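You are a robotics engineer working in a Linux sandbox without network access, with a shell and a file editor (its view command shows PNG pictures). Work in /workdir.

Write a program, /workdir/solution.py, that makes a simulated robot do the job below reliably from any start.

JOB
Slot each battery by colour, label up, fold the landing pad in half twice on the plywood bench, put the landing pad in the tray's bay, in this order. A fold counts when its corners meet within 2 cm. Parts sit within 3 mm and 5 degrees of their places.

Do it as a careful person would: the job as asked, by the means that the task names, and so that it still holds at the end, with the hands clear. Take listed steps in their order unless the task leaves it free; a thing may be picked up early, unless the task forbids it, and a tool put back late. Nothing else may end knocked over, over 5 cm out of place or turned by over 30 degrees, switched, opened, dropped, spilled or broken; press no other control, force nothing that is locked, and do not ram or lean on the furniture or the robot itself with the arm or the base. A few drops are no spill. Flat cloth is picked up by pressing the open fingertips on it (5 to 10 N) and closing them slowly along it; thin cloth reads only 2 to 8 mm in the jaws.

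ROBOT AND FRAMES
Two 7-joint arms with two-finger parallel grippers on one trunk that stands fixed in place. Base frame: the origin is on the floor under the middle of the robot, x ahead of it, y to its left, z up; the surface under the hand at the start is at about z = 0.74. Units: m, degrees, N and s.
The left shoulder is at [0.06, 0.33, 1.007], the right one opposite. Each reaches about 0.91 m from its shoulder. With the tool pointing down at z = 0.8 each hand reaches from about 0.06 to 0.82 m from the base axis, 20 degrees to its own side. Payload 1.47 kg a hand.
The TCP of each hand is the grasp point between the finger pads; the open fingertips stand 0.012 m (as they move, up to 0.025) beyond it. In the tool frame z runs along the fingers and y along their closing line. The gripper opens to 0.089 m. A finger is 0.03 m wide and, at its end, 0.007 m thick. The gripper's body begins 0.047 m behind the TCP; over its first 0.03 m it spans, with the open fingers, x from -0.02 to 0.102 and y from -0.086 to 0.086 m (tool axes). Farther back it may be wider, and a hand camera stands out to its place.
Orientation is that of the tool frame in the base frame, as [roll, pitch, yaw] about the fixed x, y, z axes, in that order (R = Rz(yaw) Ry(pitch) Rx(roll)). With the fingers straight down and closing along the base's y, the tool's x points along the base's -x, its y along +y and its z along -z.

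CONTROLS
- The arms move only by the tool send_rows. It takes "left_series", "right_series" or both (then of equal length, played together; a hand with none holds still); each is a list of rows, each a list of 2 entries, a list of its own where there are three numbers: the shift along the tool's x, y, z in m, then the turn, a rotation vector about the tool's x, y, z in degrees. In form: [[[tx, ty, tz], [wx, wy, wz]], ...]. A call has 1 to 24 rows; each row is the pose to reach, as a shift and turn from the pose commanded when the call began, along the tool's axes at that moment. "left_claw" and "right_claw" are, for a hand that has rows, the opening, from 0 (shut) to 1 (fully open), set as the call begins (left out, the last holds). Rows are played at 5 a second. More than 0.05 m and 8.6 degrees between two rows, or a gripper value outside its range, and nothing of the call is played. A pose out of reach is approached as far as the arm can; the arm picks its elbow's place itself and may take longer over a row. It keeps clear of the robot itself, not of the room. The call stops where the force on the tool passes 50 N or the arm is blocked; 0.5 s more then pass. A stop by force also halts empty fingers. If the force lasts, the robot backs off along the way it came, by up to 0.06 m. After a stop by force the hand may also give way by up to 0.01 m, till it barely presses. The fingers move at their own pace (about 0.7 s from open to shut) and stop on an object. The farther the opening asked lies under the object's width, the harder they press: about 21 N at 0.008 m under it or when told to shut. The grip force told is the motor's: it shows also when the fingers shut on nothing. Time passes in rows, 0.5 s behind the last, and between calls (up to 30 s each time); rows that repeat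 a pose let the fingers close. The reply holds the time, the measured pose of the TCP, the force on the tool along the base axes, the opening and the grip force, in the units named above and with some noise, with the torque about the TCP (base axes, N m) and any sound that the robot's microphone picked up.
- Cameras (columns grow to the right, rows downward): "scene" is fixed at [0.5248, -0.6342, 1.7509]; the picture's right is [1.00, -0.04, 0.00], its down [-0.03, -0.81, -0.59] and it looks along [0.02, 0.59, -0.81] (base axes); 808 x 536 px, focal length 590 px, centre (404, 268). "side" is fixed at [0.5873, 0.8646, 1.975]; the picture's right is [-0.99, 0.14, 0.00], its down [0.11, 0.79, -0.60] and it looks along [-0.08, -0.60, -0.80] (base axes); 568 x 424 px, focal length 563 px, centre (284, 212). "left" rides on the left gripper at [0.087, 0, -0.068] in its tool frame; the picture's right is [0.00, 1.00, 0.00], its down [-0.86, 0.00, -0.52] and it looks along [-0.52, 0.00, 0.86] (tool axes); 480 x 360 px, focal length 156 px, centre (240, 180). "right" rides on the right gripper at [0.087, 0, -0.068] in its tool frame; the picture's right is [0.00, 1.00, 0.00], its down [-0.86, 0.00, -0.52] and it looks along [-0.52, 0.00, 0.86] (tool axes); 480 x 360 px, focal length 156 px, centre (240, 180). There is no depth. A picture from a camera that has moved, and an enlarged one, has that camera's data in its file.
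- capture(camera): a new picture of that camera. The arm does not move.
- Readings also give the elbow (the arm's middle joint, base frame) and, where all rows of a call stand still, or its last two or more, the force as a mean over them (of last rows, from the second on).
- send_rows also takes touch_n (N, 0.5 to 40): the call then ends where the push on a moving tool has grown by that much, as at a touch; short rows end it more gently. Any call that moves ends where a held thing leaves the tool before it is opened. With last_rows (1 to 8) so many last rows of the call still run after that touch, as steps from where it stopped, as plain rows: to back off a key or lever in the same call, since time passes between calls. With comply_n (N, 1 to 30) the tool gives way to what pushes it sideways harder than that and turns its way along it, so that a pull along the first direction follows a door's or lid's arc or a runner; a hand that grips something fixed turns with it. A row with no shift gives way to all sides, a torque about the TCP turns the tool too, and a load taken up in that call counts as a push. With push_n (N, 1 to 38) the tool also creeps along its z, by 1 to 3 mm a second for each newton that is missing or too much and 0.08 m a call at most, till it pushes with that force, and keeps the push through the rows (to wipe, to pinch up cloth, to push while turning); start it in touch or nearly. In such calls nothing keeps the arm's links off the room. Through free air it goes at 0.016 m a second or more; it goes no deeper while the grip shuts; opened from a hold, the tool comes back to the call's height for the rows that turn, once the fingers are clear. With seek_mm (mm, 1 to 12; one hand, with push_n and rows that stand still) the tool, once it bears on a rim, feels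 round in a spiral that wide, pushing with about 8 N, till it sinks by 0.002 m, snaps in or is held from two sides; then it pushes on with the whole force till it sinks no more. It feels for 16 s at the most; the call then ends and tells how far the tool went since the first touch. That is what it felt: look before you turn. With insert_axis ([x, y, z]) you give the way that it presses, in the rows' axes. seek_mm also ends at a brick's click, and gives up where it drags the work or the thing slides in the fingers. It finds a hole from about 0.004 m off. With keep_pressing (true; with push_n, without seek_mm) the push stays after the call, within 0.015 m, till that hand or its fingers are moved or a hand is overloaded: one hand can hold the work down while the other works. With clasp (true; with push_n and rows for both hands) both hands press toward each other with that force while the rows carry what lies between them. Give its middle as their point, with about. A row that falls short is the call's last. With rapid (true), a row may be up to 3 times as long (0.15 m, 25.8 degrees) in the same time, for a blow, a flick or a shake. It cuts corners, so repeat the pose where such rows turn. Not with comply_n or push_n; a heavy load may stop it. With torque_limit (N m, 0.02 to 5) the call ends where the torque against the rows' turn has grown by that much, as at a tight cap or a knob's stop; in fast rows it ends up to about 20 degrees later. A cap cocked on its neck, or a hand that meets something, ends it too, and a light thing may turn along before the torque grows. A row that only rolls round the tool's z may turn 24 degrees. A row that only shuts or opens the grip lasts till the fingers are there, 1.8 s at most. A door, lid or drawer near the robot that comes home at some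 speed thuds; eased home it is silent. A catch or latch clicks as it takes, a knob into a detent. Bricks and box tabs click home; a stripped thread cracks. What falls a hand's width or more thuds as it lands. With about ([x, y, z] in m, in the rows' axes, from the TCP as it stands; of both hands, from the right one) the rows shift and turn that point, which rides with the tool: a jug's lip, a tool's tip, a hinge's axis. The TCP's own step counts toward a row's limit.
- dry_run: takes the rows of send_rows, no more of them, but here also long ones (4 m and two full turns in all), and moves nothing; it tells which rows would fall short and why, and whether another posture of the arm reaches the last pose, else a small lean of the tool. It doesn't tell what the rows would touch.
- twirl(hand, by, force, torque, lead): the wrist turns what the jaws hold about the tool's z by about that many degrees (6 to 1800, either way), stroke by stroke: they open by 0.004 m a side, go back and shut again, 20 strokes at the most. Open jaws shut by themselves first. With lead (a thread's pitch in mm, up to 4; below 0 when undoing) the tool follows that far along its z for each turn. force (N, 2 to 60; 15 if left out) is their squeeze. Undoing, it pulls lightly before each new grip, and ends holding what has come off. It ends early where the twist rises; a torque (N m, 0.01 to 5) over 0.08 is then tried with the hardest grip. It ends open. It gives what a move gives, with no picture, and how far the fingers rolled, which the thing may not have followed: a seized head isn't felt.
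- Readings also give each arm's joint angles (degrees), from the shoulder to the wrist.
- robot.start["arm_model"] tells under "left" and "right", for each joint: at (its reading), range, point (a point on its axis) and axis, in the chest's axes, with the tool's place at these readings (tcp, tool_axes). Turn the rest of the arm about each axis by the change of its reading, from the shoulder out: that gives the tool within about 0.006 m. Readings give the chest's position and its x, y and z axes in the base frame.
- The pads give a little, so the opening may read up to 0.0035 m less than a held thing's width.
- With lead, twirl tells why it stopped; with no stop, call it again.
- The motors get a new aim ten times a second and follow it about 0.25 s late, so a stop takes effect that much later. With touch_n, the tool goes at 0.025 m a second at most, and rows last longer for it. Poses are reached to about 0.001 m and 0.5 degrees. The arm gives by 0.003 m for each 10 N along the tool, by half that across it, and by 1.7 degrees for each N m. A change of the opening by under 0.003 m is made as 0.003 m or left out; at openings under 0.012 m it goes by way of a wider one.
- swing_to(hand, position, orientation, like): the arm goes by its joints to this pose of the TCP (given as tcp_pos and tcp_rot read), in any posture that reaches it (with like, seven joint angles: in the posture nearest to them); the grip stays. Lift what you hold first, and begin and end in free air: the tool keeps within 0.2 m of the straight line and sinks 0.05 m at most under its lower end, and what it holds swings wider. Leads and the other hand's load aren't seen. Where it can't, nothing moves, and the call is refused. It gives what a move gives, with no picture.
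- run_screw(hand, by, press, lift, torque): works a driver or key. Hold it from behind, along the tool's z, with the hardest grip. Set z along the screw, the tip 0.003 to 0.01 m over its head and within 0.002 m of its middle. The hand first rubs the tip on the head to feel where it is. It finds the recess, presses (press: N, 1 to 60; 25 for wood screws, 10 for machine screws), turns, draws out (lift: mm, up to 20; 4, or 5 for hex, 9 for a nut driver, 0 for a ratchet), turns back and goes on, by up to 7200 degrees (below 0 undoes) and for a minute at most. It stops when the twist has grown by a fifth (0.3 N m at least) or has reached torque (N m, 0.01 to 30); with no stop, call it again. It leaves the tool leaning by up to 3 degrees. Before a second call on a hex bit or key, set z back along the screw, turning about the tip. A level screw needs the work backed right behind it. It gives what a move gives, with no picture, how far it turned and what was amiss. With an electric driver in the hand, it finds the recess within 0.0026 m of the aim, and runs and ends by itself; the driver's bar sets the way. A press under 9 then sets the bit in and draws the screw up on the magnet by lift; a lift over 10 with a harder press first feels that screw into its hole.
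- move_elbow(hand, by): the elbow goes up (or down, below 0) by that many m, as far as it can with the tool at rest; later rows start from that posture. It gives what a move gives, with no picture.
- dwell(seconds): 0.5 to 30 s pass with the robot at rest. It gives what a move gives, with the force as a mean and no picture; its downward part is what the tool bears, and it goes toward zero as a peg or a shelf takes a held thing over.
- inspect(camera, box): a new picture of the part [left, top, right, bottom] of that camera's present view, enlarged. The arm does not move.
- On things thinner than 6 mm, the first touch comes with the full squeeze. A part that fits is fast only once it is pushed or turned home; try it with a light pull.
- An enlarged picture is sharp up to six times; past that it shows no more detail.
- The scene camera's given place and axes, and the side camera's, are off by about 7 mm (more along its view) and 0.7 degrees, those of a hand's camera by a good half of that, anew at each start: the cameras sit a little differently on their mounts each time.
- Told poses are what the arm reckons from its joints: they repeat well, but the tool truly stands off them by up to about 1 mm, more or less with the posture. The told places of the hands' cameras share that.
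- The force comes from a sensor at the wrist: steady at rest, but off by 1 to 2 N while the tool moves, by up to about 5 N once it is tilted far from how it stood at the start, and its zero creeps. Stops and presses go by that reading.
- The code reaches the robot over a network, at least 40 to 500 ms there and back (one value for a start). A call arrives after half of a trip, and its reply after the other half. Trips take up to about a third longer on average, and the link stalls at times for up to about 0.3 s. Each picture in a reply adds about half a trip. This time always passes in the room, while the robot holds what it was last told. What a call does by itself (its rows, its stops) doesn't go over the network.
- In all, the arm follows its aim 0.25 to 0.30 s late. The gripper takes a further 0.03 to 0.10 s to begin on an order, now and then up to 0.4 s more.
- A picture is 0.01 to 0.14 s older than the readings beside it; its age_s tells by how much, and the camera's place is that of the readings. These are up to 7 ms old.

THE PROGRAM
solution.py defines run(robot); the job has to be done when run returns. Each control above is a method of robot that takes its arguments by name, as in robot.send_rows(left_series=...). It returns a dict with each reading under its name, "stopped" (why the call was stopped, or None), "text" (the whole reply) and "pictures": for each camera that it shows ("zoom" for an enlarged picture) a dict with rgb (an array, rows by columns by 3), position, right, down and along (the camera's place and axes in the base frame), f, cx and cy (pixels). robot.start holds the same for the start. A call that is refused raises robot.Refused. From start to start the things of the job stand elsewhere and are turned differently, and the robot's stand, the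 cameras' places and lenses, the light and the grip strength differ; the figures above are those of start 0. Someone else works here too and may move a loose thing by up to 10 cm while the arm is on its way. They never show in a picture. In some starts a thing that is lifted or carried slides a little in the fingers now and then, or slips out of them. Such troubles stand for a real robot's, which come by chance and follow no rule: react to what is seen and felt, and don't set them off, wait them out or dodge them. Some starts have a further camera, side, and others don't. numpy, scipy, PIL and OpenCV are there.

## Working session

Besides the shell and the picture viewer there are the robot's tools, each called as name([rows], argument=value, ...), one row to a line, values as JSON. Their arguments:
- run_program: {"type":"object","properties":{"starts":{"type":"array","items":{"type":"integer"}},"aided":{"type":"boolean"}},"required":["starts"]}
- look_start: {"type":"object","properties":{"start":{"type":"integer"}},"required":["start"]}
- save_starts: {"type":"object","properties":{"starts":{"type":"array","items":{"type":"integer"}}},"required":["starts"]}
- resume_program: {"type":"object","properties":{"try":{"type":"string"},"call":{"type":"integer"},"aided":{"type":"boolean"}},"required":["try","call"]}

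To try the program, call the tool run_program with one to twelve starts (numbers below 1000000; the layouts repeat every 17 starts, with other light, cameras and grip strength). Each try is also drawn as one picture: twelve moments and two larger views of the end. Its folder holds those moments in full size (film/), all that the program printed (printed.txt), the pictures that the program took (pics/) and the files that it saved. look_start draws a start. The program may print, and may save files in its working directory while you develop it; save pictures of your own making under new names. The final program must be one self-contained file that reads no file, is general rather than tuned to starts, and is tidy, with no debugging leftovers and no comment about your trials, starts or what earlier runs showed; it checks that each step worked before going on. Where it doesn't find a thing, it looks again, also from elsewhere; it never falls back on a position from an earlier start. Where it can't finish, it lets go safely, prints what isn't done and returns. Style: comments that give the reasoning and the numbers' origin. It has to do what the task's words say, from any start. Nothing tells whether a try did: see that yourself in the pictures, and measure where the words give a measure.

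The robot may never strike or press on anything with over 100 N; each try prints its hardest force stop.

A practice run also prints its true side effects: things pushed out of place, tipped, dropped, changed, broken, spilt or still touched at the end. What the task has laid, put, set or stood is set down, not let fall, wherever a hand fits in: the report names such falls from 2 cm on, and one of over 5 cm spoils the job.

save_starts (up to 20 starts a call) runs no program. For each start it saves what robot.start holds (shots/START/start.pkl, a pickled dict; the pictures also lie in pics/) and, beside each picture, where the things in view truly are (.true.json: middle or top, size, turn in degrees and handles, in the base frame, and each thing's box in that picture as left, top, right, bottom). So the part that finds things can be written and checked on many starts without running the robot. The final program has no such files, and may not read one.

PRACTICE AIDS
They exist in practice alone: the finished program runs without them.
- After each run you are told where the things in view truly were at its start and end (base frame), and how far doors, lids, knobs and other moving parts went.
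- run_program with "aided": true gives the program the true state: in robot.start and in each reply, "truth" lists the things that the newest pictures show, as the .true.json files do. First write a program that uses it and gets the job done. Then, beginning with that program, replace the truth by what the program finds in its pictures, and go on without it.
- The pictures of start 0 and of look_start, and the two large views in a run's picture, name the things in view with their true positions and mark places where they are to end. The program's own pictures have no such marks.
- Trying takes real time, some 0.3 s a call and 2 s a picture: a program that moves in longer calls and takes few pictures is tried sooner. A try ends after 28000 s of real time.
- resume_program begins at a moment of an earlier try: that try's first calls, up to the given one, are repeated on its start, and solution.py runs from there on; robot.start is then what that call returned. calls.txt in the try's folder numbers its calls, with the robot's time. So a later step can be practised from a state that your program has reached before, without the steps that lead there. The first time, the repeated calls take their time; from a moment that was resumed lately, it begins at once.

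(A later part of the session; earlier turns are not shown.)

```bash
cd /workdir && cat src/e_pad.py
```

```text
# ---------------------------------------------------------------- the landing pad

Outline = namedtuple("Outline", "points middle size turn area")

PAD = 0.33
PINCH = 0.04            # opening for a pinch; wider ones bunch the cloth and jam in the jaws
ONE_PLY = 0.0008        # empty jaws read 0, and about 2 mm for each ply
ON_CLOTH = BENCH + 0.11  # a hand at this height is well clear of the lying pad
# Places of the left camera, 0.38 m over the bench, from which to see the pad's near edge.
PAD_SURVEY = [(0.68, 0.2), (0.6, 0.3), (0.7, 0.38), (0.68, 0.02), (0.5, 0.15)]
# The hanging pad is drawn away from the robot as it touches down (x, z of the hands), so that
# its hem trails flat and isn't folded under; then the hands come back over the lying part.
HANG = (0.05, 0.37)
DRAPE = [(0.03, 0.335), (-0.09, 0.28), (-0.27, 0.1), (-0.21, 0.115), (-0.16, 0.105)]
SKEW = -30


def unit(heading):
    return np.array([np.cos(np.radians(heading)), np.sin(np.radians(heading))])


def frame(turn):
    """Rows: the directions ahead and to the left, turned by some degrees."""
    return np.array([unit(turn), unit(turn + 90)])


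def turn_of(left, right):
    """By how much the line between two points is turned from the base's y axis."""
    return np.degrees(np.arctan2(*(left - right)[::-1])) - 90


def outline_in(view, floor=BENCH):
    """The largest orange patch, laid on a floor; None if there is none."""
    rgb, points = view.plan(np.array([0, 0, floor + 0.001, 0, 0]), (0.17, 1.0), (-0.8, 0.7), 0.0015)
    # The chroma of plywood is about (0.2, -0.35), of the dark floor (0.5, -0.8), of the pad
    # (0.9, -1.2), which glare can pale.
    c, red = chroma(rgb), rgb[..., 0]
    orange = (c[..., 0] > np.interp(red, (90, 140), (0.72, 0.52))) & (c[..., 1] < -0.55) & (red > 75)
    white = (c[..., 1] > -0.16) & (rgb[..., 2] > 135)
    # No white print is over 45 mm from orange; growing the mask bridges its blurred border.
    mask = np.uint8(orange | white & (cv2.dilate(np.uint8(orange), np.ones((61, 61))) > 0))
    parts = cv2.connectedComponents(cv2.dilate(mask, np.ones((7, 7))))[1] * mask
    counts = np.bincount(parts.ravel(), minlength=2)[1:]
    if counts.max() < 200:
        return None
    points = points[parts == 1 + counts.argmax()][:, :2]
    hull = cv2.convexHull(points.astype(np.float32))
    middle, _, angle = cv2.minAreaRect(hull)
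    turn = wrapped(angle, 90)
    return Outline(points, np.array(middle), np.ptp(points @ frame(turn).T, axis=0), turn,
                   cv2.contourArea(hull))


def corner(outline, heading):
    return outline.points[np.argmax(outline.points @ unit(heading))]


def corner_near(arms, hand, expected, heading, floor=BENCH):
    """A corner of the pad, in an enlarged picture; None if it isn't about where expected."""
    outline = outline_in(arms.look(hand, np.r_[expected, floor], 0.05), floor)
    if outline is not None:
        near = outline.points[np.abs(outline.points - expected).max(axis=1) < 0.045]
        if len(near):
            seen = corner(outline._replace(points=near), heading)
            if np.linalg.norm(seen - expected) < 0.025:
                return seen
    return None


def has_shape(outline, size):
    """A full rectangle of this size. Corners 2 cm apart would widen it by 1 cm or more."""
    return (np.abs(np.sort(outline.size) - np.sort(size)).max() < 0.025
            and outline.area > 0.85 * np.prod(outline.size))


def look_down(arms, hand, near, yaw, floor=BENCH):
    """The folded pad's outline, seen from straight above; searched for if it isn't near."""
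    for spot in [near] + [np.subtract(place, (0.08, 0)) for place in PAD_SURVEY]:
        for _ in range(3):
            # The camera sees 40 degrees toward the fingers but only 18 the other way.
            place = np.r_[np.minimum(spot - 0.06 * unit(yaw), (0.76, 1)), BENCH + 0.33]
            arms.travel(hand, within_reach(hand, camera_at(place, yaw)), ON_CLOTH,
                        opening=FULL_OPENING)
            outline = outline_in(arms.look(hand), floor)
            if outline is None:
                break
            if np.linalg.norm(outline.middle - spot) < 0.04:
                return outline
            spot = outline.middle
    raise Unfinished("I can't find the landing pad")


def press(arms, poses, width, force, rows=3):
    """Set the opening while the fingertips keep pressing on the cloth, at the poses' places."""
    paths = {}
    for hand, pose in poses.items():
        rise = tips_at(width) - tips_at(arms.width(hand))
        paths[hand] = [at_height(pose, arms.aims[hand][2] + rise)] * rows
    arms.play(paths, dict.fromkeys(poses, width), push_n=force)
    for hand in poses:
        arms.aims[hand][2] = arms.pose(hand)[2]


def tips_at(opening):
    """The fingers swing on links, so their tips go farther from the TCP as they close."""
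    return np.interp(opening, (0.03, 0.06, FULL_OPENING), (TIP, 0.021, 0.013))


def pinch(arms, poses, opening, sweep=(0.0, 0.0), floor=BENCH, wad=0.0065):
    """Press the open fingertips on the cloth with 7 N and close them slowly.

    Meanwhile the hands shift by sweep: half the opening keeps one finger where it is. There is no
    step between 14 mm and shut, because the jaws reach narrow openings by way of wider ones.
    """
    arms.go({hand: [at_height(pose, floor + tips_at(opening) + 0.005)]
             for hand, pose in poses.items()}, step=0.02, openings=dict.fromkeys(poses, opening))
    for width in np.r_[np.linspace(opening, 0.014, 1 + int(np.ceil((opening - 0.014) / 0.012))), 0]:
        shift = np.r_[np.multiply(sweep, 1 - width / opening), np.zeros(4)]
        ends = {hand: pose + shift for hand, pose in poses.items()}
        press(arms, ends, width, 7, rows=3 if width in (opening, 0) else 1)
    ease_jams(arms, ends, wad)


def ease_jams(arms, poses, wad):
    """Jaws that stop on a wad hold only the plies in it. Eased and shut again, they flatten it."""
    for _ in range(3):
        jammed = {hand: pose for hand, pose in poses.items() if arms.width(hand) > wad}
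        if jammed:
            press(arms, jammed, 0.014, 3, rows=2)
            press(arms, jammed, 0, 3)


def pat(arms, hand, xy, yaw, floor=BENCH):
    """Press the cloth flat at one place. Its plies rub, so it mostly stays down."""
    pose = leaned(hand, hand_pose(xy, floor + TIP, yaw))
    arms.travel(hand, at_height(pose, pose[2] + 0.035), pose[2] + 0.06, opening=0)
    arms.move(hand, pose, step=0.006, touch_n=3)
    arms.move(hand, at_height(pose, pose[2] + 0.06), step=0.02)


def leaned(hand, pose):
    """The pose, leaned about the fingertips just as far as the arm needs to reach it."""
    heading = np.degrees(np.arctan2(*(pose[:2] - SHOULDER[hand])[::-1]))
    for lean in range(0, 40, 2):
        result = np.r_[pose[:4], leaning(lean, heading)]
        result[:3] += (0, 0, -TIP) - attitude(result).apply([0, 0, TIP])
        if overreach(hand, result) < 0:
            break
    return result


def follow(arms, stations, step=0.025, **options):
    """Play a list of {hand: pose}."""
    return arms.go({hand: [poses[hand] for poses in stations] for hand in stations[0]}, step,
                   **options)


def holding(arms, hands):
    return min(arms.width(hand) for hand in hands) > ONE_PLY


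def bench_edge(arms):
    """The x of the bench's near edge, before the middle of the robot."""
    arms.travel("right", camera_at(np.array([0.3, -0.02, BENCH + 0.3]), -90), HOVER)
    view = arms.look("right", np.array([0.27, -0.07, BENCH]), (0.11, 0.04))
    rgb, points = view.plan(np.array([0, 0, BENCH, 0, 0]), (0.17, 0.37), (-0.1, -0.04), 0.001)
    arms.park("right")
    # Floor and stand are less than half as bright as plywood.
    profile = np.nanmedian(rgb[..., 1], axis=1)
    return points[np.flatnonzero(profile < 0.65 * np.nanmedian(profile[-40:])).max(initial=0), 0, 0]


def slide(arms, hand, *path):
    """Press the open fingertips on the pad and move it like a card, along (x, y, yaw) waypoints."""
    opening = 0.08
    poses = [hand_pose(xy, BENCH + tips_at(opening) + 0.006, yaw) for xy, yaw in path]
    arms.travel(hand, at_height(poses[0], BENCH + 0.06), ON_CLOTH, opening=opening)
    arms.move(hand, poses[0], step=0.01)
    press(arms, {hand: poses[0]}, opening, 5)
    for pose in poses[1:]:
        arms.move(hand, at_height(pose, arms.pose(hand)[2]), step=0.015, push_n=5)
        arms.aims[hand][2] = arms.pose(hand)[2]
    arms.move(hand, at_height(arms.aims[hand], ON_CLOTH), step=0.02)


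class Hold(namedtuple("Hold", "root heading roll")):
    """Cloth held by its faces.

    It leaves the fingertips at root and runs on toward heading; the hand's yaw is heading + roll.
    """

    def pose(self, back, height, slant, width=0.004):
        """The hand leaning toward the heading, its lower finger's tip behind and above the root."""
        pose = hand_pose(self.root - back * unit(self.heading), BENCH + height,
                         self.heading + self.roll, leaning(slant, self.heading))
        pose[:3] += attitude(pose).apply([0, -np.sign(self.roll) * width / 2, -tips_at(width)])
        return pose


def poses_of(holds, *where):
    return {hand: hold.pose(*where) for hand, hold in holds.items()}


def hover_at_edge(arms, holds):
    poses = poses_of(holds, 0.04, 0.03, 28, W2)
    follow(arms, [{hand: at_height(pose, max(ON_CLOTH, arms.aims[hand][2])) for hand, pose in poses.items()},
                  poses], 0.04, openings=dict.fromkeys(holds, W2))


def take_at_edge(arms, holds, jut):
    """Bring the lower finger up under cloth that juts over the bench's edge, and shut the jaws."""
    follow(arms, [poses_of(holds, jut + 0.01, 0.004, 28, W2),
                  poses_of(holds, jut - 0.006, -0.024, 28, W2)], 0.01)
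    follow(arms, [poses_of(holds, jut - 0.007, -0.005, 35, W2),
                  poses_of(holds, max(jut - 0.012, 0.002), 0.006, 45, W2),
                  poses_of(holds, 0.001, 0.004, 45, W2)], 0.005)
    for width in (0.04, 0.02, 0):
        arms.play({hand: [pose] * 2 for hand, pose in poses_of(holds, 0.001, 0.004, 45, width).items()},
                  dict.fromkeys(holds, width))


def lay_down(arms, holds, slant, floor=0.0):
    """Open the jaws just over the place, and draw the lower finger out from under the cloth."""
    height = floor + RZ
    arms.play({hand: [hold.pose(0, height, slant, width) for width in (0.012, 0.02, 0.02)]
               for hand, hold in holds.items()}, dict.fromkeys(holds, 0.02))
    follow(arms, [poses_of(holds, 0.04, height + 0.055, slant, 0.02)], 0.01)


def spread_pad(arms, near=None):
    """The outline of the spread pad. Its turned-over corner doesn't change the enclosing square."""
    for place in ([] if near is None else [near + (0.08, 0)]) + PAD_SURVEY:
        arms.travel("left", camera_at(np.r_[place, BENCH + 0.38], 180), 1.0, opening=FULL_OPENING)
        outline = outline_in(arms.look("left"))
        if outline is not None and np.abs(outline.size - PAD).max() < 0.012:
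            return outline
    raise Unfinished("I can't make out the landing pad's corners")


def take_near_corners(arms, edge):
    """Slide the pad's near hem over the bench's edge and take its ends. Returns how deep."""
    goal, near = np.array([edge - JUT1, 0.0]), None
    for _ in range(6):
        pad = spread_pad(arms, near)
        x = unit(pad.turn)
        slide(arms, "left", (pad.middle - (PAD / 2 - 0.045) * x, 180 + pad.turn),
              (goal + (0.085, 0), 180), (goal + (0.045, 0), 180))
        near = goal + (PAD / 2, 0)
        holds = {hand: Hold(np.array([edge, goal[1] + side * SPAN / 2]), 0, 90 * side)
                 for hand, side in SIDE.items()}
        hover_at_edge(arms, holds)
        corners = [corner_near(arms, hand, goal + (0, side * PAD / 2), 135 * side, BENCH - 0.003)
                   for hand, side in SIDE.items()]
        note(arms, "edge", corners)
        if not any(seen is None for seen in corners):
            x, y = np.mean(corners, axis=0)
            holds = {hand: hold._replace(root=hold.root + (0, y - goal[1])) for hand, hold in holds.items()}
            take_at_edge(arms, holds, edge - x)
            note(arms, "T1")
            if holding(arms, SIDE):
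                follow(arms, [poses_of(holds, -0.04, 0.07, 30), poses_of(holds, -0.1, 0.2, 0)])
                return edge - x
            lay_down(arms, holds, 35)
        arms.park("right")
    raise Unfinished("I can't pick up the landing pad")


def abreast(middle, turn):
    """Both hands' holds on a hem."""
    return {hand: Hold(middle + side * SPAN / 2 * unit(turn + 90), turn, 90 * side)
            for hand, side in SIDE.items()}


def drape(arms, hem):
    """Hang the held pad up and lay its lower half on the bench. Returns the lying corners."""
    holds = abreast(hem, SKEW)
    follow(arms, [poses_of(holds, *HANG, 0)], 0.035)
    arms.robot.dwell(seconds=1)
    follow(arms, [{hand: leaned(hand, pose) for hand, pose in poses_of(holds, *place, 0).items()}
                  for place in DRAPE])
    corners = []
    for hand, side in SIDE.items():
        expected = hem + side * PAD / 2 * unit(SKEW + 90)
        outline = outline_in(arms.look(hand, np.r_[expected, BENCH], 0.07))
        # The held part is in the air and seems wider than it is; 150 degrees picks the lying corner.
        corners.append(expected if outline is None else corner(outline, SKEW + 150 * side))
    return np.array(corners)


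def fold_toward_robot(arms, edge):
    """The first fold. Returns the corners of the strip's hem.

    The pad is hung up by its near corners, which also lets a turned-over corner fall open, draped
    on the bench, and the held corners are laid on the other two.
    """
    depth = take_near_corners(arms, edge)
    corners = drape(arms, np.array([edge + 0.02, -0.02]) + PAD / 2 * unit(SKEW + 90))
    note(arms, "draped", corners)
    turn = turn_of(*corners)
    holds = abreast(corners.mean(axis=0) + (depth + LAND1) * unit(turn), turn)
    follow(arms, [poses_of(holds, -0.04, 0.06, SLANT), poses_of(holds, 0, 0.033, SLANT)], 0.02)
    follow(arms, [poses_of(holds, 0, RZ, SLANT)], 0.006)
    lay_down(arms, holds, SLANT)
    return corners



JUT1, SPAN, JUT, SLANT, W2 = 0.016, 0.29, 0.018, 35, 0.065
LAND1, LAND2, LAND3, RZ = 0.005, (0.005, 0, -0.004), 0.04, 0.017
FLIP, JUT2, HEAD, BAYHEAD, TOUCH, SL3, RZ3 = 0, 0.021, 0, -45, 0.275, 20, 0.017
BAY_X, BAY = 0.208, (0.264, 0.302)
def note(arms, tag, *a): pass
```

```bash
cd /workdir && cat src/a_head.py src/b_vision.py src/c_arms.py
```

```text
"""Slot the flight packs by colour, fold the landing pad twice, lay it in the tray's bay.

Lengths are in m and angles in degrees, in the base frame. All places come from the two hand
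cameras; the constants are sizes of the things and of the robot.
"""
from collections import namedtuple
from itertools import product

import cv2
import numpy as np
from scipy.ndimage import gaussian_filter1d
from scipy.optimize import least_squares
from scipy.spatial.transform import Rotation

# The robot, from its data sheet.
BENCH = 0.74
SHOULDER = {"left": np.array([0.06, 0.33]), "right": np.array([0.06, -0.33])}
SIDE = {"left": 1, "right": -1}
FULL_OPENING = 0.089
CAMERA_ON_TOOL = np.array([0.087, 0.0, -0.068])
TOOL_DOWN = Rotation.from_euler("xyz", [180, 0, 180], degrees=True)
TIP = 0.025      # nearly shut fingertips stand this far beyond the TCP
WRIST = 0.247    # from the TCP back to the wrist's middle
REACH = 0.69     # from a shoulder, tool straight down at the bench, less 2 cm to spare

# The things, as measured in plan views.
PACK = np.array([0.062, 0.034, 0.033])
LABEL_OFFSET = 0.0056                       # from the pack's middle, along it
FOAM = BENCH + 0.030                        # top of the foam, on which the colour strips lie
POCKET_FLOOR = BENCH + 0.016
BAY_FLOOR = BENCH + 0.004
TRAY_RIM = BENCH + 0.036
SLOT_Y = 0.074 * np.array([1.5, 0.5, -0.5, -1.5])
POCKET_X = 0.031                            # tray frame: origin amid the strips, x to the bay
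TRAY_X, TRAY_Y = (-0.016, 0.344), (-0.155, 0.155)


class Unfinished(Exception):
    """A step that could not be made to work."""


# ---------------------------------------------------------------- pictures

def axes_of(pose):
    """Rows x, y, z of a flat thing whose pose is (x, y, z, yaw, pitch)."""
    return Rotation.from_euler("ZY", pose[3:5], degrees=True).as_matrix().T


def point_on(pose, x, y=0.0, z=0.0):
    return pose[:3] + np.array([x, y, z]) @ axes_of(pose)


def wrapped(angle, period=360.0):
    return (angle + period / 2) % period - period / 2


class View:
    """A picture with its camera, corrected by the mount's error (shift, rotation vector)."""

    def __init__(self, picture, mount, gains):
        self.rgb = picture["rgb"].astype(np.float32) * np.float32(gains)
        self.f = picture["f"]
        self.centre = np.array([picture["cx"], picture["cy"]]) - 0.5
        self.told_place = np.array(picture["position"])
        self.told_axes = np.array([picture[name] for name in ("right", "down", "along")])
        self.remount(mount)

    def remount(self, mount):
        self.mount = mount
        self.place = self.told_place + mount[:3] @ self.told_axes
        self.axes = Rotation.from_rotvec(-mount[3:], degrees=True).as_matrix() @ self.told_axes
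        return self

    def project(self, points):
        d = (points - self.place) @ self.axes.T
        return self.centre + self.f * d[..., :2] / np.maximum(d[..., 2:], 1e-3)

    def on_plane(self, pixels, origin, normal):
        rays = (pixels - self.centre) / self.f @ self.axes[:2] + self.axes[2]
        return self.place + rays * ((origin - self.place) @ normal / (rays @ normal))[..., None]

    def sample(self, points):
        """Colours at a 2-D array of points; NaN outside the picture."""
        uv = self.project(points).astype(np.float32)
        return cv2.remap(self.rgb, uv[..., 0], uv[..., 1], cv2.INTER_LINEAR,
                         borderValue=(np.nan,) * 3)

    def plan(self, pose, xs, ys, cell):
        """The colours and the points of a grid laid in the plane of a pose."""
        x, y = (np.arange(lo + cell / 2, hi, cell) for lo, hi in (xs, ys))
        axes = axes_of(pose)
        points = pose[:3] + x[:, None, None] * axes[0] + y[None, :, None] * axes[1]
        return self.sample(points), points

    def colour(self, pose, xs, ys):
        rgb = self.plan(pose, xs, ys, 0.001)[0].reshape(-1, 3)
        rgb = rgb[np.isfinite(rgb[:, 0])]
        return np.median(rgb, axis=0) if len(rgb) else np.ones(3)


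def chroma(rgb):
    """Colour apart from brightness: (0, 0) for grey."""
    r, g, b = np.moveaxis(np.log(np.maximum(rgb, 4.0)), -1, 0)
    return np.stack([r - g, b - g], axis=-1)


def paint(rgb):
    """High on white, pink, green and blue, even in shadow; low on black and on yellow print."""
    r, g, b = np.moveaxis(rgb, -1, 0)
    return b + 2 * np.abs(r - 1.2 * g + 0.2 * b) + np.maximum(b - g, 0)


def wood_gains(view):
    """Channel gains that give the bench, the commonest bright thing in view, plywood's colour."""
    rgb = view.plan(np.array([0, 0, BENCH, 0, 0]), (0.3, 0.95), (-0.7, 0.5), 0.005)[0]
    rgb = rgb[np.isfinite(rgb[..., 0])]
    rgb = rgb[rgb[:, 1] > 0.75 * np.percentile(rgb[:, 1], 75)]
    return np.array([190.0, 155.0, 110.0]) / np.median(rgb, axis=0)


def slopes(image, faint):
    """Gradients scaled to unit length, so that glare and shadow don't matter, unless faint."""
    image = cv2.GaussianBlur(image, (0, 0), 0.6)
    g = np.nan_to_num(np.dstack(np.gradient(image)))
    return (g / np.sqrt((g ** 2).sum(axis=2, keepdims=True) + faint ** 2)).astype(np.float32)


class Mark:
    """A flat pattern of known size: rectangles on a plain ground, each (x0, x1, y0, y1, shade).

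    All of them make the template by which it is found; the sides of the first few, which are
    sharp, then give its pose to a fraction of a millimetre.
    """

    def __init__(self, ground, rectangles, sharp):
        self.ground, self.rectangles = ground, rectangles
        self.darker = ground[4] > rectangles[0][4]
        points, normals = [], []
        for x0, x1, y0, y1, _ in rectangles[:sharp]:
            for t in np.linspace(0.15, 0.85, 4):
                x, y = x0 + t * (x1 - x0), y0 + t * (y1 - y0)
                points += [(x0, y, 0), (x1, y, 0), (x, y0, 0), (x, y1, 0)]
                normals += [(-1, 0, 0), (1, 0, 0), (0, -1, 0), (0, 1, 0)]
        self.points, self.normals = np.array(points), np.array(normals, float)

    def template(self, cell):
        x0, x1, y0, y1, shade = self.ground
        x, y = (np.arange(lo + cell / 2, hi, cell) for lo, hi in ((x0, x1), (y0, y1)))
        image = np.full((len(x), len(y)), shade, np.float32)
        for a, b, c, d, tone in self.rectangles:
            cover = np.outer(*(np.clip(np.minimum(t - lo, hi - t) / cell + 0.5, 0, 1)
                               for t, lo, hi in ((x, a, b), (y, c, d))))
            image += cover * (tone - image)
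        g = np.dstack(np.gradient(image))
        return (g / np.linalg.norm(g, axis=2).sum()).astype(np.float32)

    def search(self, view, middle, radius, heights, yaws, cell=0.001, least=0.58):
        """Level poses, best first, at which the picture's slopes agree with the template's."""
        template, (x0, x1, y0, y1, _) = self.template(cell), self.ground
        found = []
        for z, yaw in product(heights, yaws):
            pose = np.r_[middle[:2], z, yaw, 0.0]
            rgb, points = view.plan(pose, (x0 - radius, x1 + radius),
                                    (y0 - radius, y1 + radius), cell)
            # The strongest channel is high for every paint, blue too, and low for black.
            score = cv2.matchTemplate(slopes(rgb.max(axis=2), 4.0), template, cv2.TM_CCORR)
            peaks = (score > least) & (score == cv2.dilate(score, np.ones((9, 9))))
            corner = np.array([x0 + cell / 2, y0 + cell / 2, 0]) @ axes_of(pose)
            found += [(score[i, j], np.r_[points[i, j] - corner, yaw, 0.0])
                      for i, j in np.argwhere(peaks)]
        return [pose for _, pose in sorted(found, key=lambda hit: -hit[0])]

    def edges(self, view, pose, reach, cone=90):
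        """Pixels of the steepest step within reach of each edge point, and which are real.

        Only points within cone degrees of straight below the camera count.
        """
        axes = axes_of(pose)
        points, normals = pose[:3] + self.points @ axes, self.normals @ axes
        across = np.linspace(-1.3, 1.3, 53) * reach
        lines = points[:, None] + across[None, :, None] * normals[:, None]
        along = np.cross(normals, axes[2])[:, None]
        profile = paint(np.mean([view.sample(lines + t * along)
                                 for t in np.linspace(-0.002, 0.002, 7)], axis=0))
        rays = view.place - points
        steep = rays[:, 2] > np.cos(np.radians(cone)) * np.linalg.norm(rays, axis=1)
        inside = np.isfinite(profile).all(axis=1) & steep
        profile = np.nan_to_num(profile) * (1 if self.darker else -1)
        slope = gaussian_filter1d(profile, 2.0, axis=1, order=1)
        row, best = np.arange(len(points)), slope[:, 6:-6].argmax(axis=1) + 6
        a, b, c = (slope[row, best + k] for k in (-1, 0, 1))
        between = np.clip(0.5 * (a - c) / np.minimum(a - 2 * b + c, -1e-6), -1, 1)
        shift = across[best] + between * (across[1] - across[0])
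        step = profile[row, best + 6] - profile[row, best - 6]
        return view.project(points + shift[:, None] * normals), inside & (step > 8)

    def solve(self, sightings, pose, free):
        """Least squares over the free ones of the pose's 5 and the mount's 6 numbers.

        Returns the pose, the mount, and how many edge points fit to 0.5 mm.
        """
        unit = np.r_[[0.004] * 3, 4.0, 4.0, [0.004] * 3, [0.4] * 3]
        first = np.r_[pose, sightings[0][0].mount]

        def state(step):
            x = first.copy()
            x[free] += step * unit[free]
            return x

        def misfit(step):
            x = state(step)
            axes, errors = axes_of(x), []
            for view, pixels, real in sightings:
                seen = (view.remount(x[5:]).on_plane(pixels, x[:3], axes[2]) - x[:3]) @ axes.T
                errors.append(((seen - self.points) * self.normals).sum(axis=1)[real])
            # The mount's error is about one unit in each number, which serves as its prior.
            return np.r_[np.concatenate(errors) / 0.00025, x[5:] / unit[5:], 0.1 * step]

        step = np.zeros(len(free))
        for loss in ("soft_l1", "cauchy"):
            step = least_squares(misfit, step, loss=loss).x
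        x = state(step)
        return x[:5], x[5:], int((np.abs(misfit(step)[:-6 - len(free)]) < 2).sum())

    def fit(self, view, pose, free=(0, 1, 3), reaches=(0.0025, 0.002, 0.0015), cone=90):
        """The refined pose, the number of edge points that bear it out, and those points."""
        for reach in reaches:
            sighting = (view, *self.edges(view, pose, reach, cone))
            pose, _, support = self.solve([sighting], pose, list(free))
        return pose, support, sighting


# Four bright strips on black foam; a black label with a line of yellow print on a bright pack.
STRIPS = Mark((-0.013, 0.06, -0.148, 0.148, 0.0),
              [(-0.0081, 0.0081, y - 0.0291, y + 0.0291, 1.0) for y in SLOT_Y], sharp=4)
YELLOW_PRINT = (-0.0166, 0.0166, -0.009, -0.0023)
LABEL = Mark((-0.035, 0.024, -0.0165, 0.0165, 1.0),
             [(-0.01923, 0.01923, -0.01382, 0.01382, 0.0), YELLOW_PRINT + (0.8,),
              (-0.0166, 0.0035, 0.004, 0.008, 0.4)], sharp=1)

Pack = namedtuple("Pack", "label slot")


def middle_of(label):
    """The middle of a pack's top, from its label's pose."""
    return point_on(label, -LABEL_OFFSET)


def slot_for(rgb, strip_chromas):
    """The strip that has this colour. Glare pales a colour but keeps its hue."""
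    c = chroma(rgb)
    errors = [np.linalg.norm(c - s * np.clip(c @ s / (s @ s + 1e-9), 0.3, 1.6))
              for s in strip_chromas]
    return int(np.argmin(errors))


def packs_in(view, middle, radius, strip_chromas, floors=(BENCH,)):
    """The packs that lie label up on one of the floors, within radius of a point."""
    packs = []
    for label in LABEL.search(view, middle, radius, np.add(floors, PACK[2]), range(0, 360, 8)):
        if any(np.linalg.norm(label[:2] - pack.label[:2]) < 0.03 for pack in packs):
            continue
        ink, black = (view.plan(label, YELLOW_PRINT[:2], ys, 0.001)[0].mean(axis=(0, 1))
                      for ys in (YELLOW_PRINT[2:], (0.0, 0.012)))
        body = view.colour(label, (-0.032, -0.022), (-0.012, 0.012))
        ink_yellow, black_yellow = (rgb[:2].min() - rgb[2] for rgb in (ink, black))
        if ink_yellow > black_yellow + 20 and black_yellow < 15 and black.max() < 0.8 * body.max():
            packs.append(Pack(label, slot_for(body, strip_chromas)))
    return packs


# ---------------------------------------------------------------- arms

def hand_pose(xy, z, yaw, tilt=(0.0, 0.0)):
    """A hand's pose: TCP, yaw from tool-down, and a tilt (rotation vector about base x, y).

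    Yaw is not wrapped. It runs from 0 to 330 for the left wrist and from 0 to -330 for the
    right one, so that a straight line between two poses never meets the wrist's stop.
    """
    return np.r_[xy[:2], z, yaw, tilt]


def attitude(pose):
    return (Rotation.from_rotvec([pose[4], pose[5], 0], degrees=True)
            * Rotation.from_euler("z", pose[3], degrees=True) * TOOL_DOWN)


def pose_from(position, rotation, near_yaw):
    z = rotation.apply([0, 0, 1])
    tilt = np.array([z[1], -z[0], 0]) * np.arccos(np.clip(-z[2], -1, 1)) / (np.hypot(*z[:2]) + 1e-9)
    yaw = (Rotation.from_rotvec(-tilt) * rotation * TOOL_DOWN.inv()).as_rotvec(degrees=True)[2]
    return np.r_[position, near_yaw + wrapped(yaw - near_yaw), np.degrees(tilt[:2])]


def at_height(pose, z):
    return np.r_[pose[:2], z, pose[3:]]


def camera_at(place, yaw):
    """The upright hand pose that puts the hand's camera at a place."""
    tcp = place - attitude(hand_pose((0, 0), 0, yaw)).apply(CAMERA_ON_TOOL)
    return hand_pose(tcp, tcp[2], yaw)


def leaning(degrees, heading):
    """The tilt that points the fingers toward a heading and takes the wrist the other way."""
    return degrees * np.array([np.sin(np.radians(heading)), -np.cos(np.radians(heading))])


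def overreach(hand, pose):
    """By how much the wrist would be too far from the shoulder; below 0 where it isn't."""
    wrist = pose[:3] - attitude(pose).apply([0, 0, WRIST])
    return np.linalg.norm(wrist - np.r_[SHOULDER[hand], 1.007]) - REACH


def within_reach(hand, pose):
    """The pose, drawn toward the shoulder as far as need be."""
    pose = pose.copy()
    while overreach(hand, pose) > 0:
        pose[:2] += 0.01 * (SHOULDER[hand] - pose[:2])
    return pose


class Arms:
    """The robot's controls in terms of poses in the base frame, and its cameras as views."""

    def __init__(self, robot):
        self.robot, self.reply = robot, robot.start
        self.mounts = {camera: np.zeros(6) for camera in ("left", "right", "scene")}
        self.gains = {}
        self.aims = {hand: self.pose(hand) for hand in SIDE}

    def pose(self, hand):
        joints = self.reply[hand + "_joint angles"]
        rotation = Rotation.from_euler("xyz", self.reply[hand + "_tcp_rot"], degrees=True)
        # With the elbow up, joints 1, 3 and 7 are about upright and add up to the yaw.
        rough_yaw = SIDE[hand] * (180 + joints[6] - joints[0] - joints[2])
        return pose_from(np.array(self.reply[hand + "_tcp_pos"]), rotation, rough_yaw)

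    def width(self, hand):
        return self.reply[hand + "_grip_width"]

    def swing(self, hand, pose):
        """Go through free air into the elbow-up posture, in which the joints have most room."""
        x, y = pose[:2] - SHOULDER[hand]
        inward = -SIDE[hand] * np.degrees(np.arctan2(y, x))
        like = [inward, 0, 0, 110, 0, 70, SIDE[hand] * pose[3] - 180 + inward]
        self.reply = self.robot.swing_to(
            hand=hand, position=pose[:3].tolist(), like=[float(q) for q in like],
            orientation=attitude(pose).as_euler("xyz", degrees=True).tolist())
        self.aims[hand] = self.pose(hand)

    def play(self, poses, openings=None, **options):
        """One call: a row for each pose of each hand. Returns why it stopped early, or None."""
        for hand, series in poses.items():
            now = self.aims[hand]
            back = attitude(now).inv()
            options[hand + "_series"] = [
                [back.apply(pose[:3] - now[:3]).tolist(),
                 (back * attitude(pose)).as_rotvec(degrees=True).tolist()] for pose in series]
        for hand, opening in (openings or {}).items():
            options[hand + "_claw"] = float(np.clip(opening / FULL_OPENING, 0, 1))
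        self.reply = self.robot.send_rows(**options)
        stopped = self.reply["stopped"]
        for hand, series in poses.items():
            # Rows count from the commanded pose, round which the measured one jitters by a
            # millimetre. So keep the last row as the aim, unless the hand didn't get there.
            error = self.pose(hand) - series[-1]
            astray = np.linalg.norm(error[:3]) > 0.006 or np.linalg.norm(error[3:]) > 3
            self.aims[hand] = series[-1] + error * (1.0 if stopped or astray else 0.15)
        return stopped

    def go(self, paths, step=0.04, openings=None, **options):
        """Follow each hand's waypoints, in step with one another, by step (m) a row at most."""
        stops = np.array([[self.aims[hand], *path] for hand, path in paths.items()])
        rows = []
        for k in range(stops.shape[1] - 1):
            leg = stops[:, k + 1] - stops[:, k]
            count = 1 + int(max(np.linalg.norm(leg[:, :3], axis=1).max() / step,
                                np.linalg.norm(leg[:, 3:], axis=1).max() / 7.0))
            rows += [stops[:, k] + leg * (i + 1) / count for i in range(count)]
        for first in range(0, len(rows), 24):
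            series = np.array(rows[first:first + 24]).swapaxes(0, 1)
            stopped = self.play(dict(zip(paths, series)), openings, **options)
            if stopped:
                return stopped
        return None

    def move(self, hand, *path, opening=None, **options):
        openings = None if opening is None else {hand: opening}
        return self.go({hand: path}, openings=openings, **options)

    def set_opening(self, hand, opening):
        self.play({hand: [self.aims[hand]]}, {hand: opening})

    def travel(self, hand, pose, height, **options):
        """Up to a clear height, across, and down to the pose."""
        now = self.aims[hand]
        path = [at_height(now, height)] if now[2] < height - 0.005 else []
        if pose[2] < height - 0.005:
            path.append(at_height(pose, height))
        return self.move(hand, *path, pose, **options)

    def park(self, hand):
        """To the near side of the bench, clear of the other hand and of the work."""
        self.travel(hand, hand_pose((0.36, 0.45 * SIDE[hand]), 1.0, 90 * SIDE[hand]), 0.88)

    def look(self, camera, around=None, radius=0.0):
        """A new view: the whole picture, or enlarged on a level square around a point."""
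        picture = self.robot.capture(camera=camera)["pictures"][camera]
        if camera not in self.gains:
            self.gains[camera] = wood_gains(View(picture, self.mounts[camera], np.ones(3)))
        view = View(picture, self.mounts[camera], self.gains[camera])
        if around is None:
            return view
        square = np.array([[-1, -1, 0], [-1, 1, 0], [1, -1, 0], [1, 1, 0]]) * np.r_[radius * np.ones(2), 0]
        pixels, size = view.project(around[:3] + square), np.array(view.rgb.shape[1::-1])
        half = size / 2 * np.clip((np.ptp(pixels, axis=0) / size).max(), 1 / 6, 1)
        middle = np.clip((pixels.min(axis=0) + pixels.max(axis=0)) / 2, half, size - half)
        box = [int(v) for v in np.r_[middle - half, middle + half]]
        picture = self.robot.inspect(camera=camera, box=box)["pictures"]["zoom"]
        return View(picture, self.mounts[camera], self.gains[camera])


def calibrate(arms, hand, mark, pose, stations, span):
    """Find the error of a hand camera's mount, by seeing one mark from several sides.

    As told, the camera is several millimetres off, and a pocket leaves only one to spare.
    Returns the mark's pose, or None if the views don't agree: the mark may have been moved.
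    """
    views, sightings = [], []
    for station in stations:
        arms.move(hand, within_reach(hand, station))
        views.append(arms.look(hand, pose, span))
        hits = mark.search(views[-1], pose, 0.025, pose[2] + np.linspace(-0.014, 0.014, 5),
                           pose[3] + np.array([-4, 0, 4]), least=0.5)
        if not hits:
            return None
        sightings.append(mark.fit(views[-1], hits[0], (0, 1, 2, 3), (0.003, 0.002, 0.0015))[2])
    free = [0, 1, 3, 5, 6, 7, 8, 9, 10]
    pose, mount, _ = mark.solve(sightings, pose, free)
    sightings = [(view.remount(mount), *mark.edges(view, pose, 0.002)) for view in views]
    pose, mount, support = mark.solve(sightings, pose, free)
    if support < 0.6 * len(views) * len(mark.points):
        return None
    arms.mounts[hand] = mount
    return pose
```

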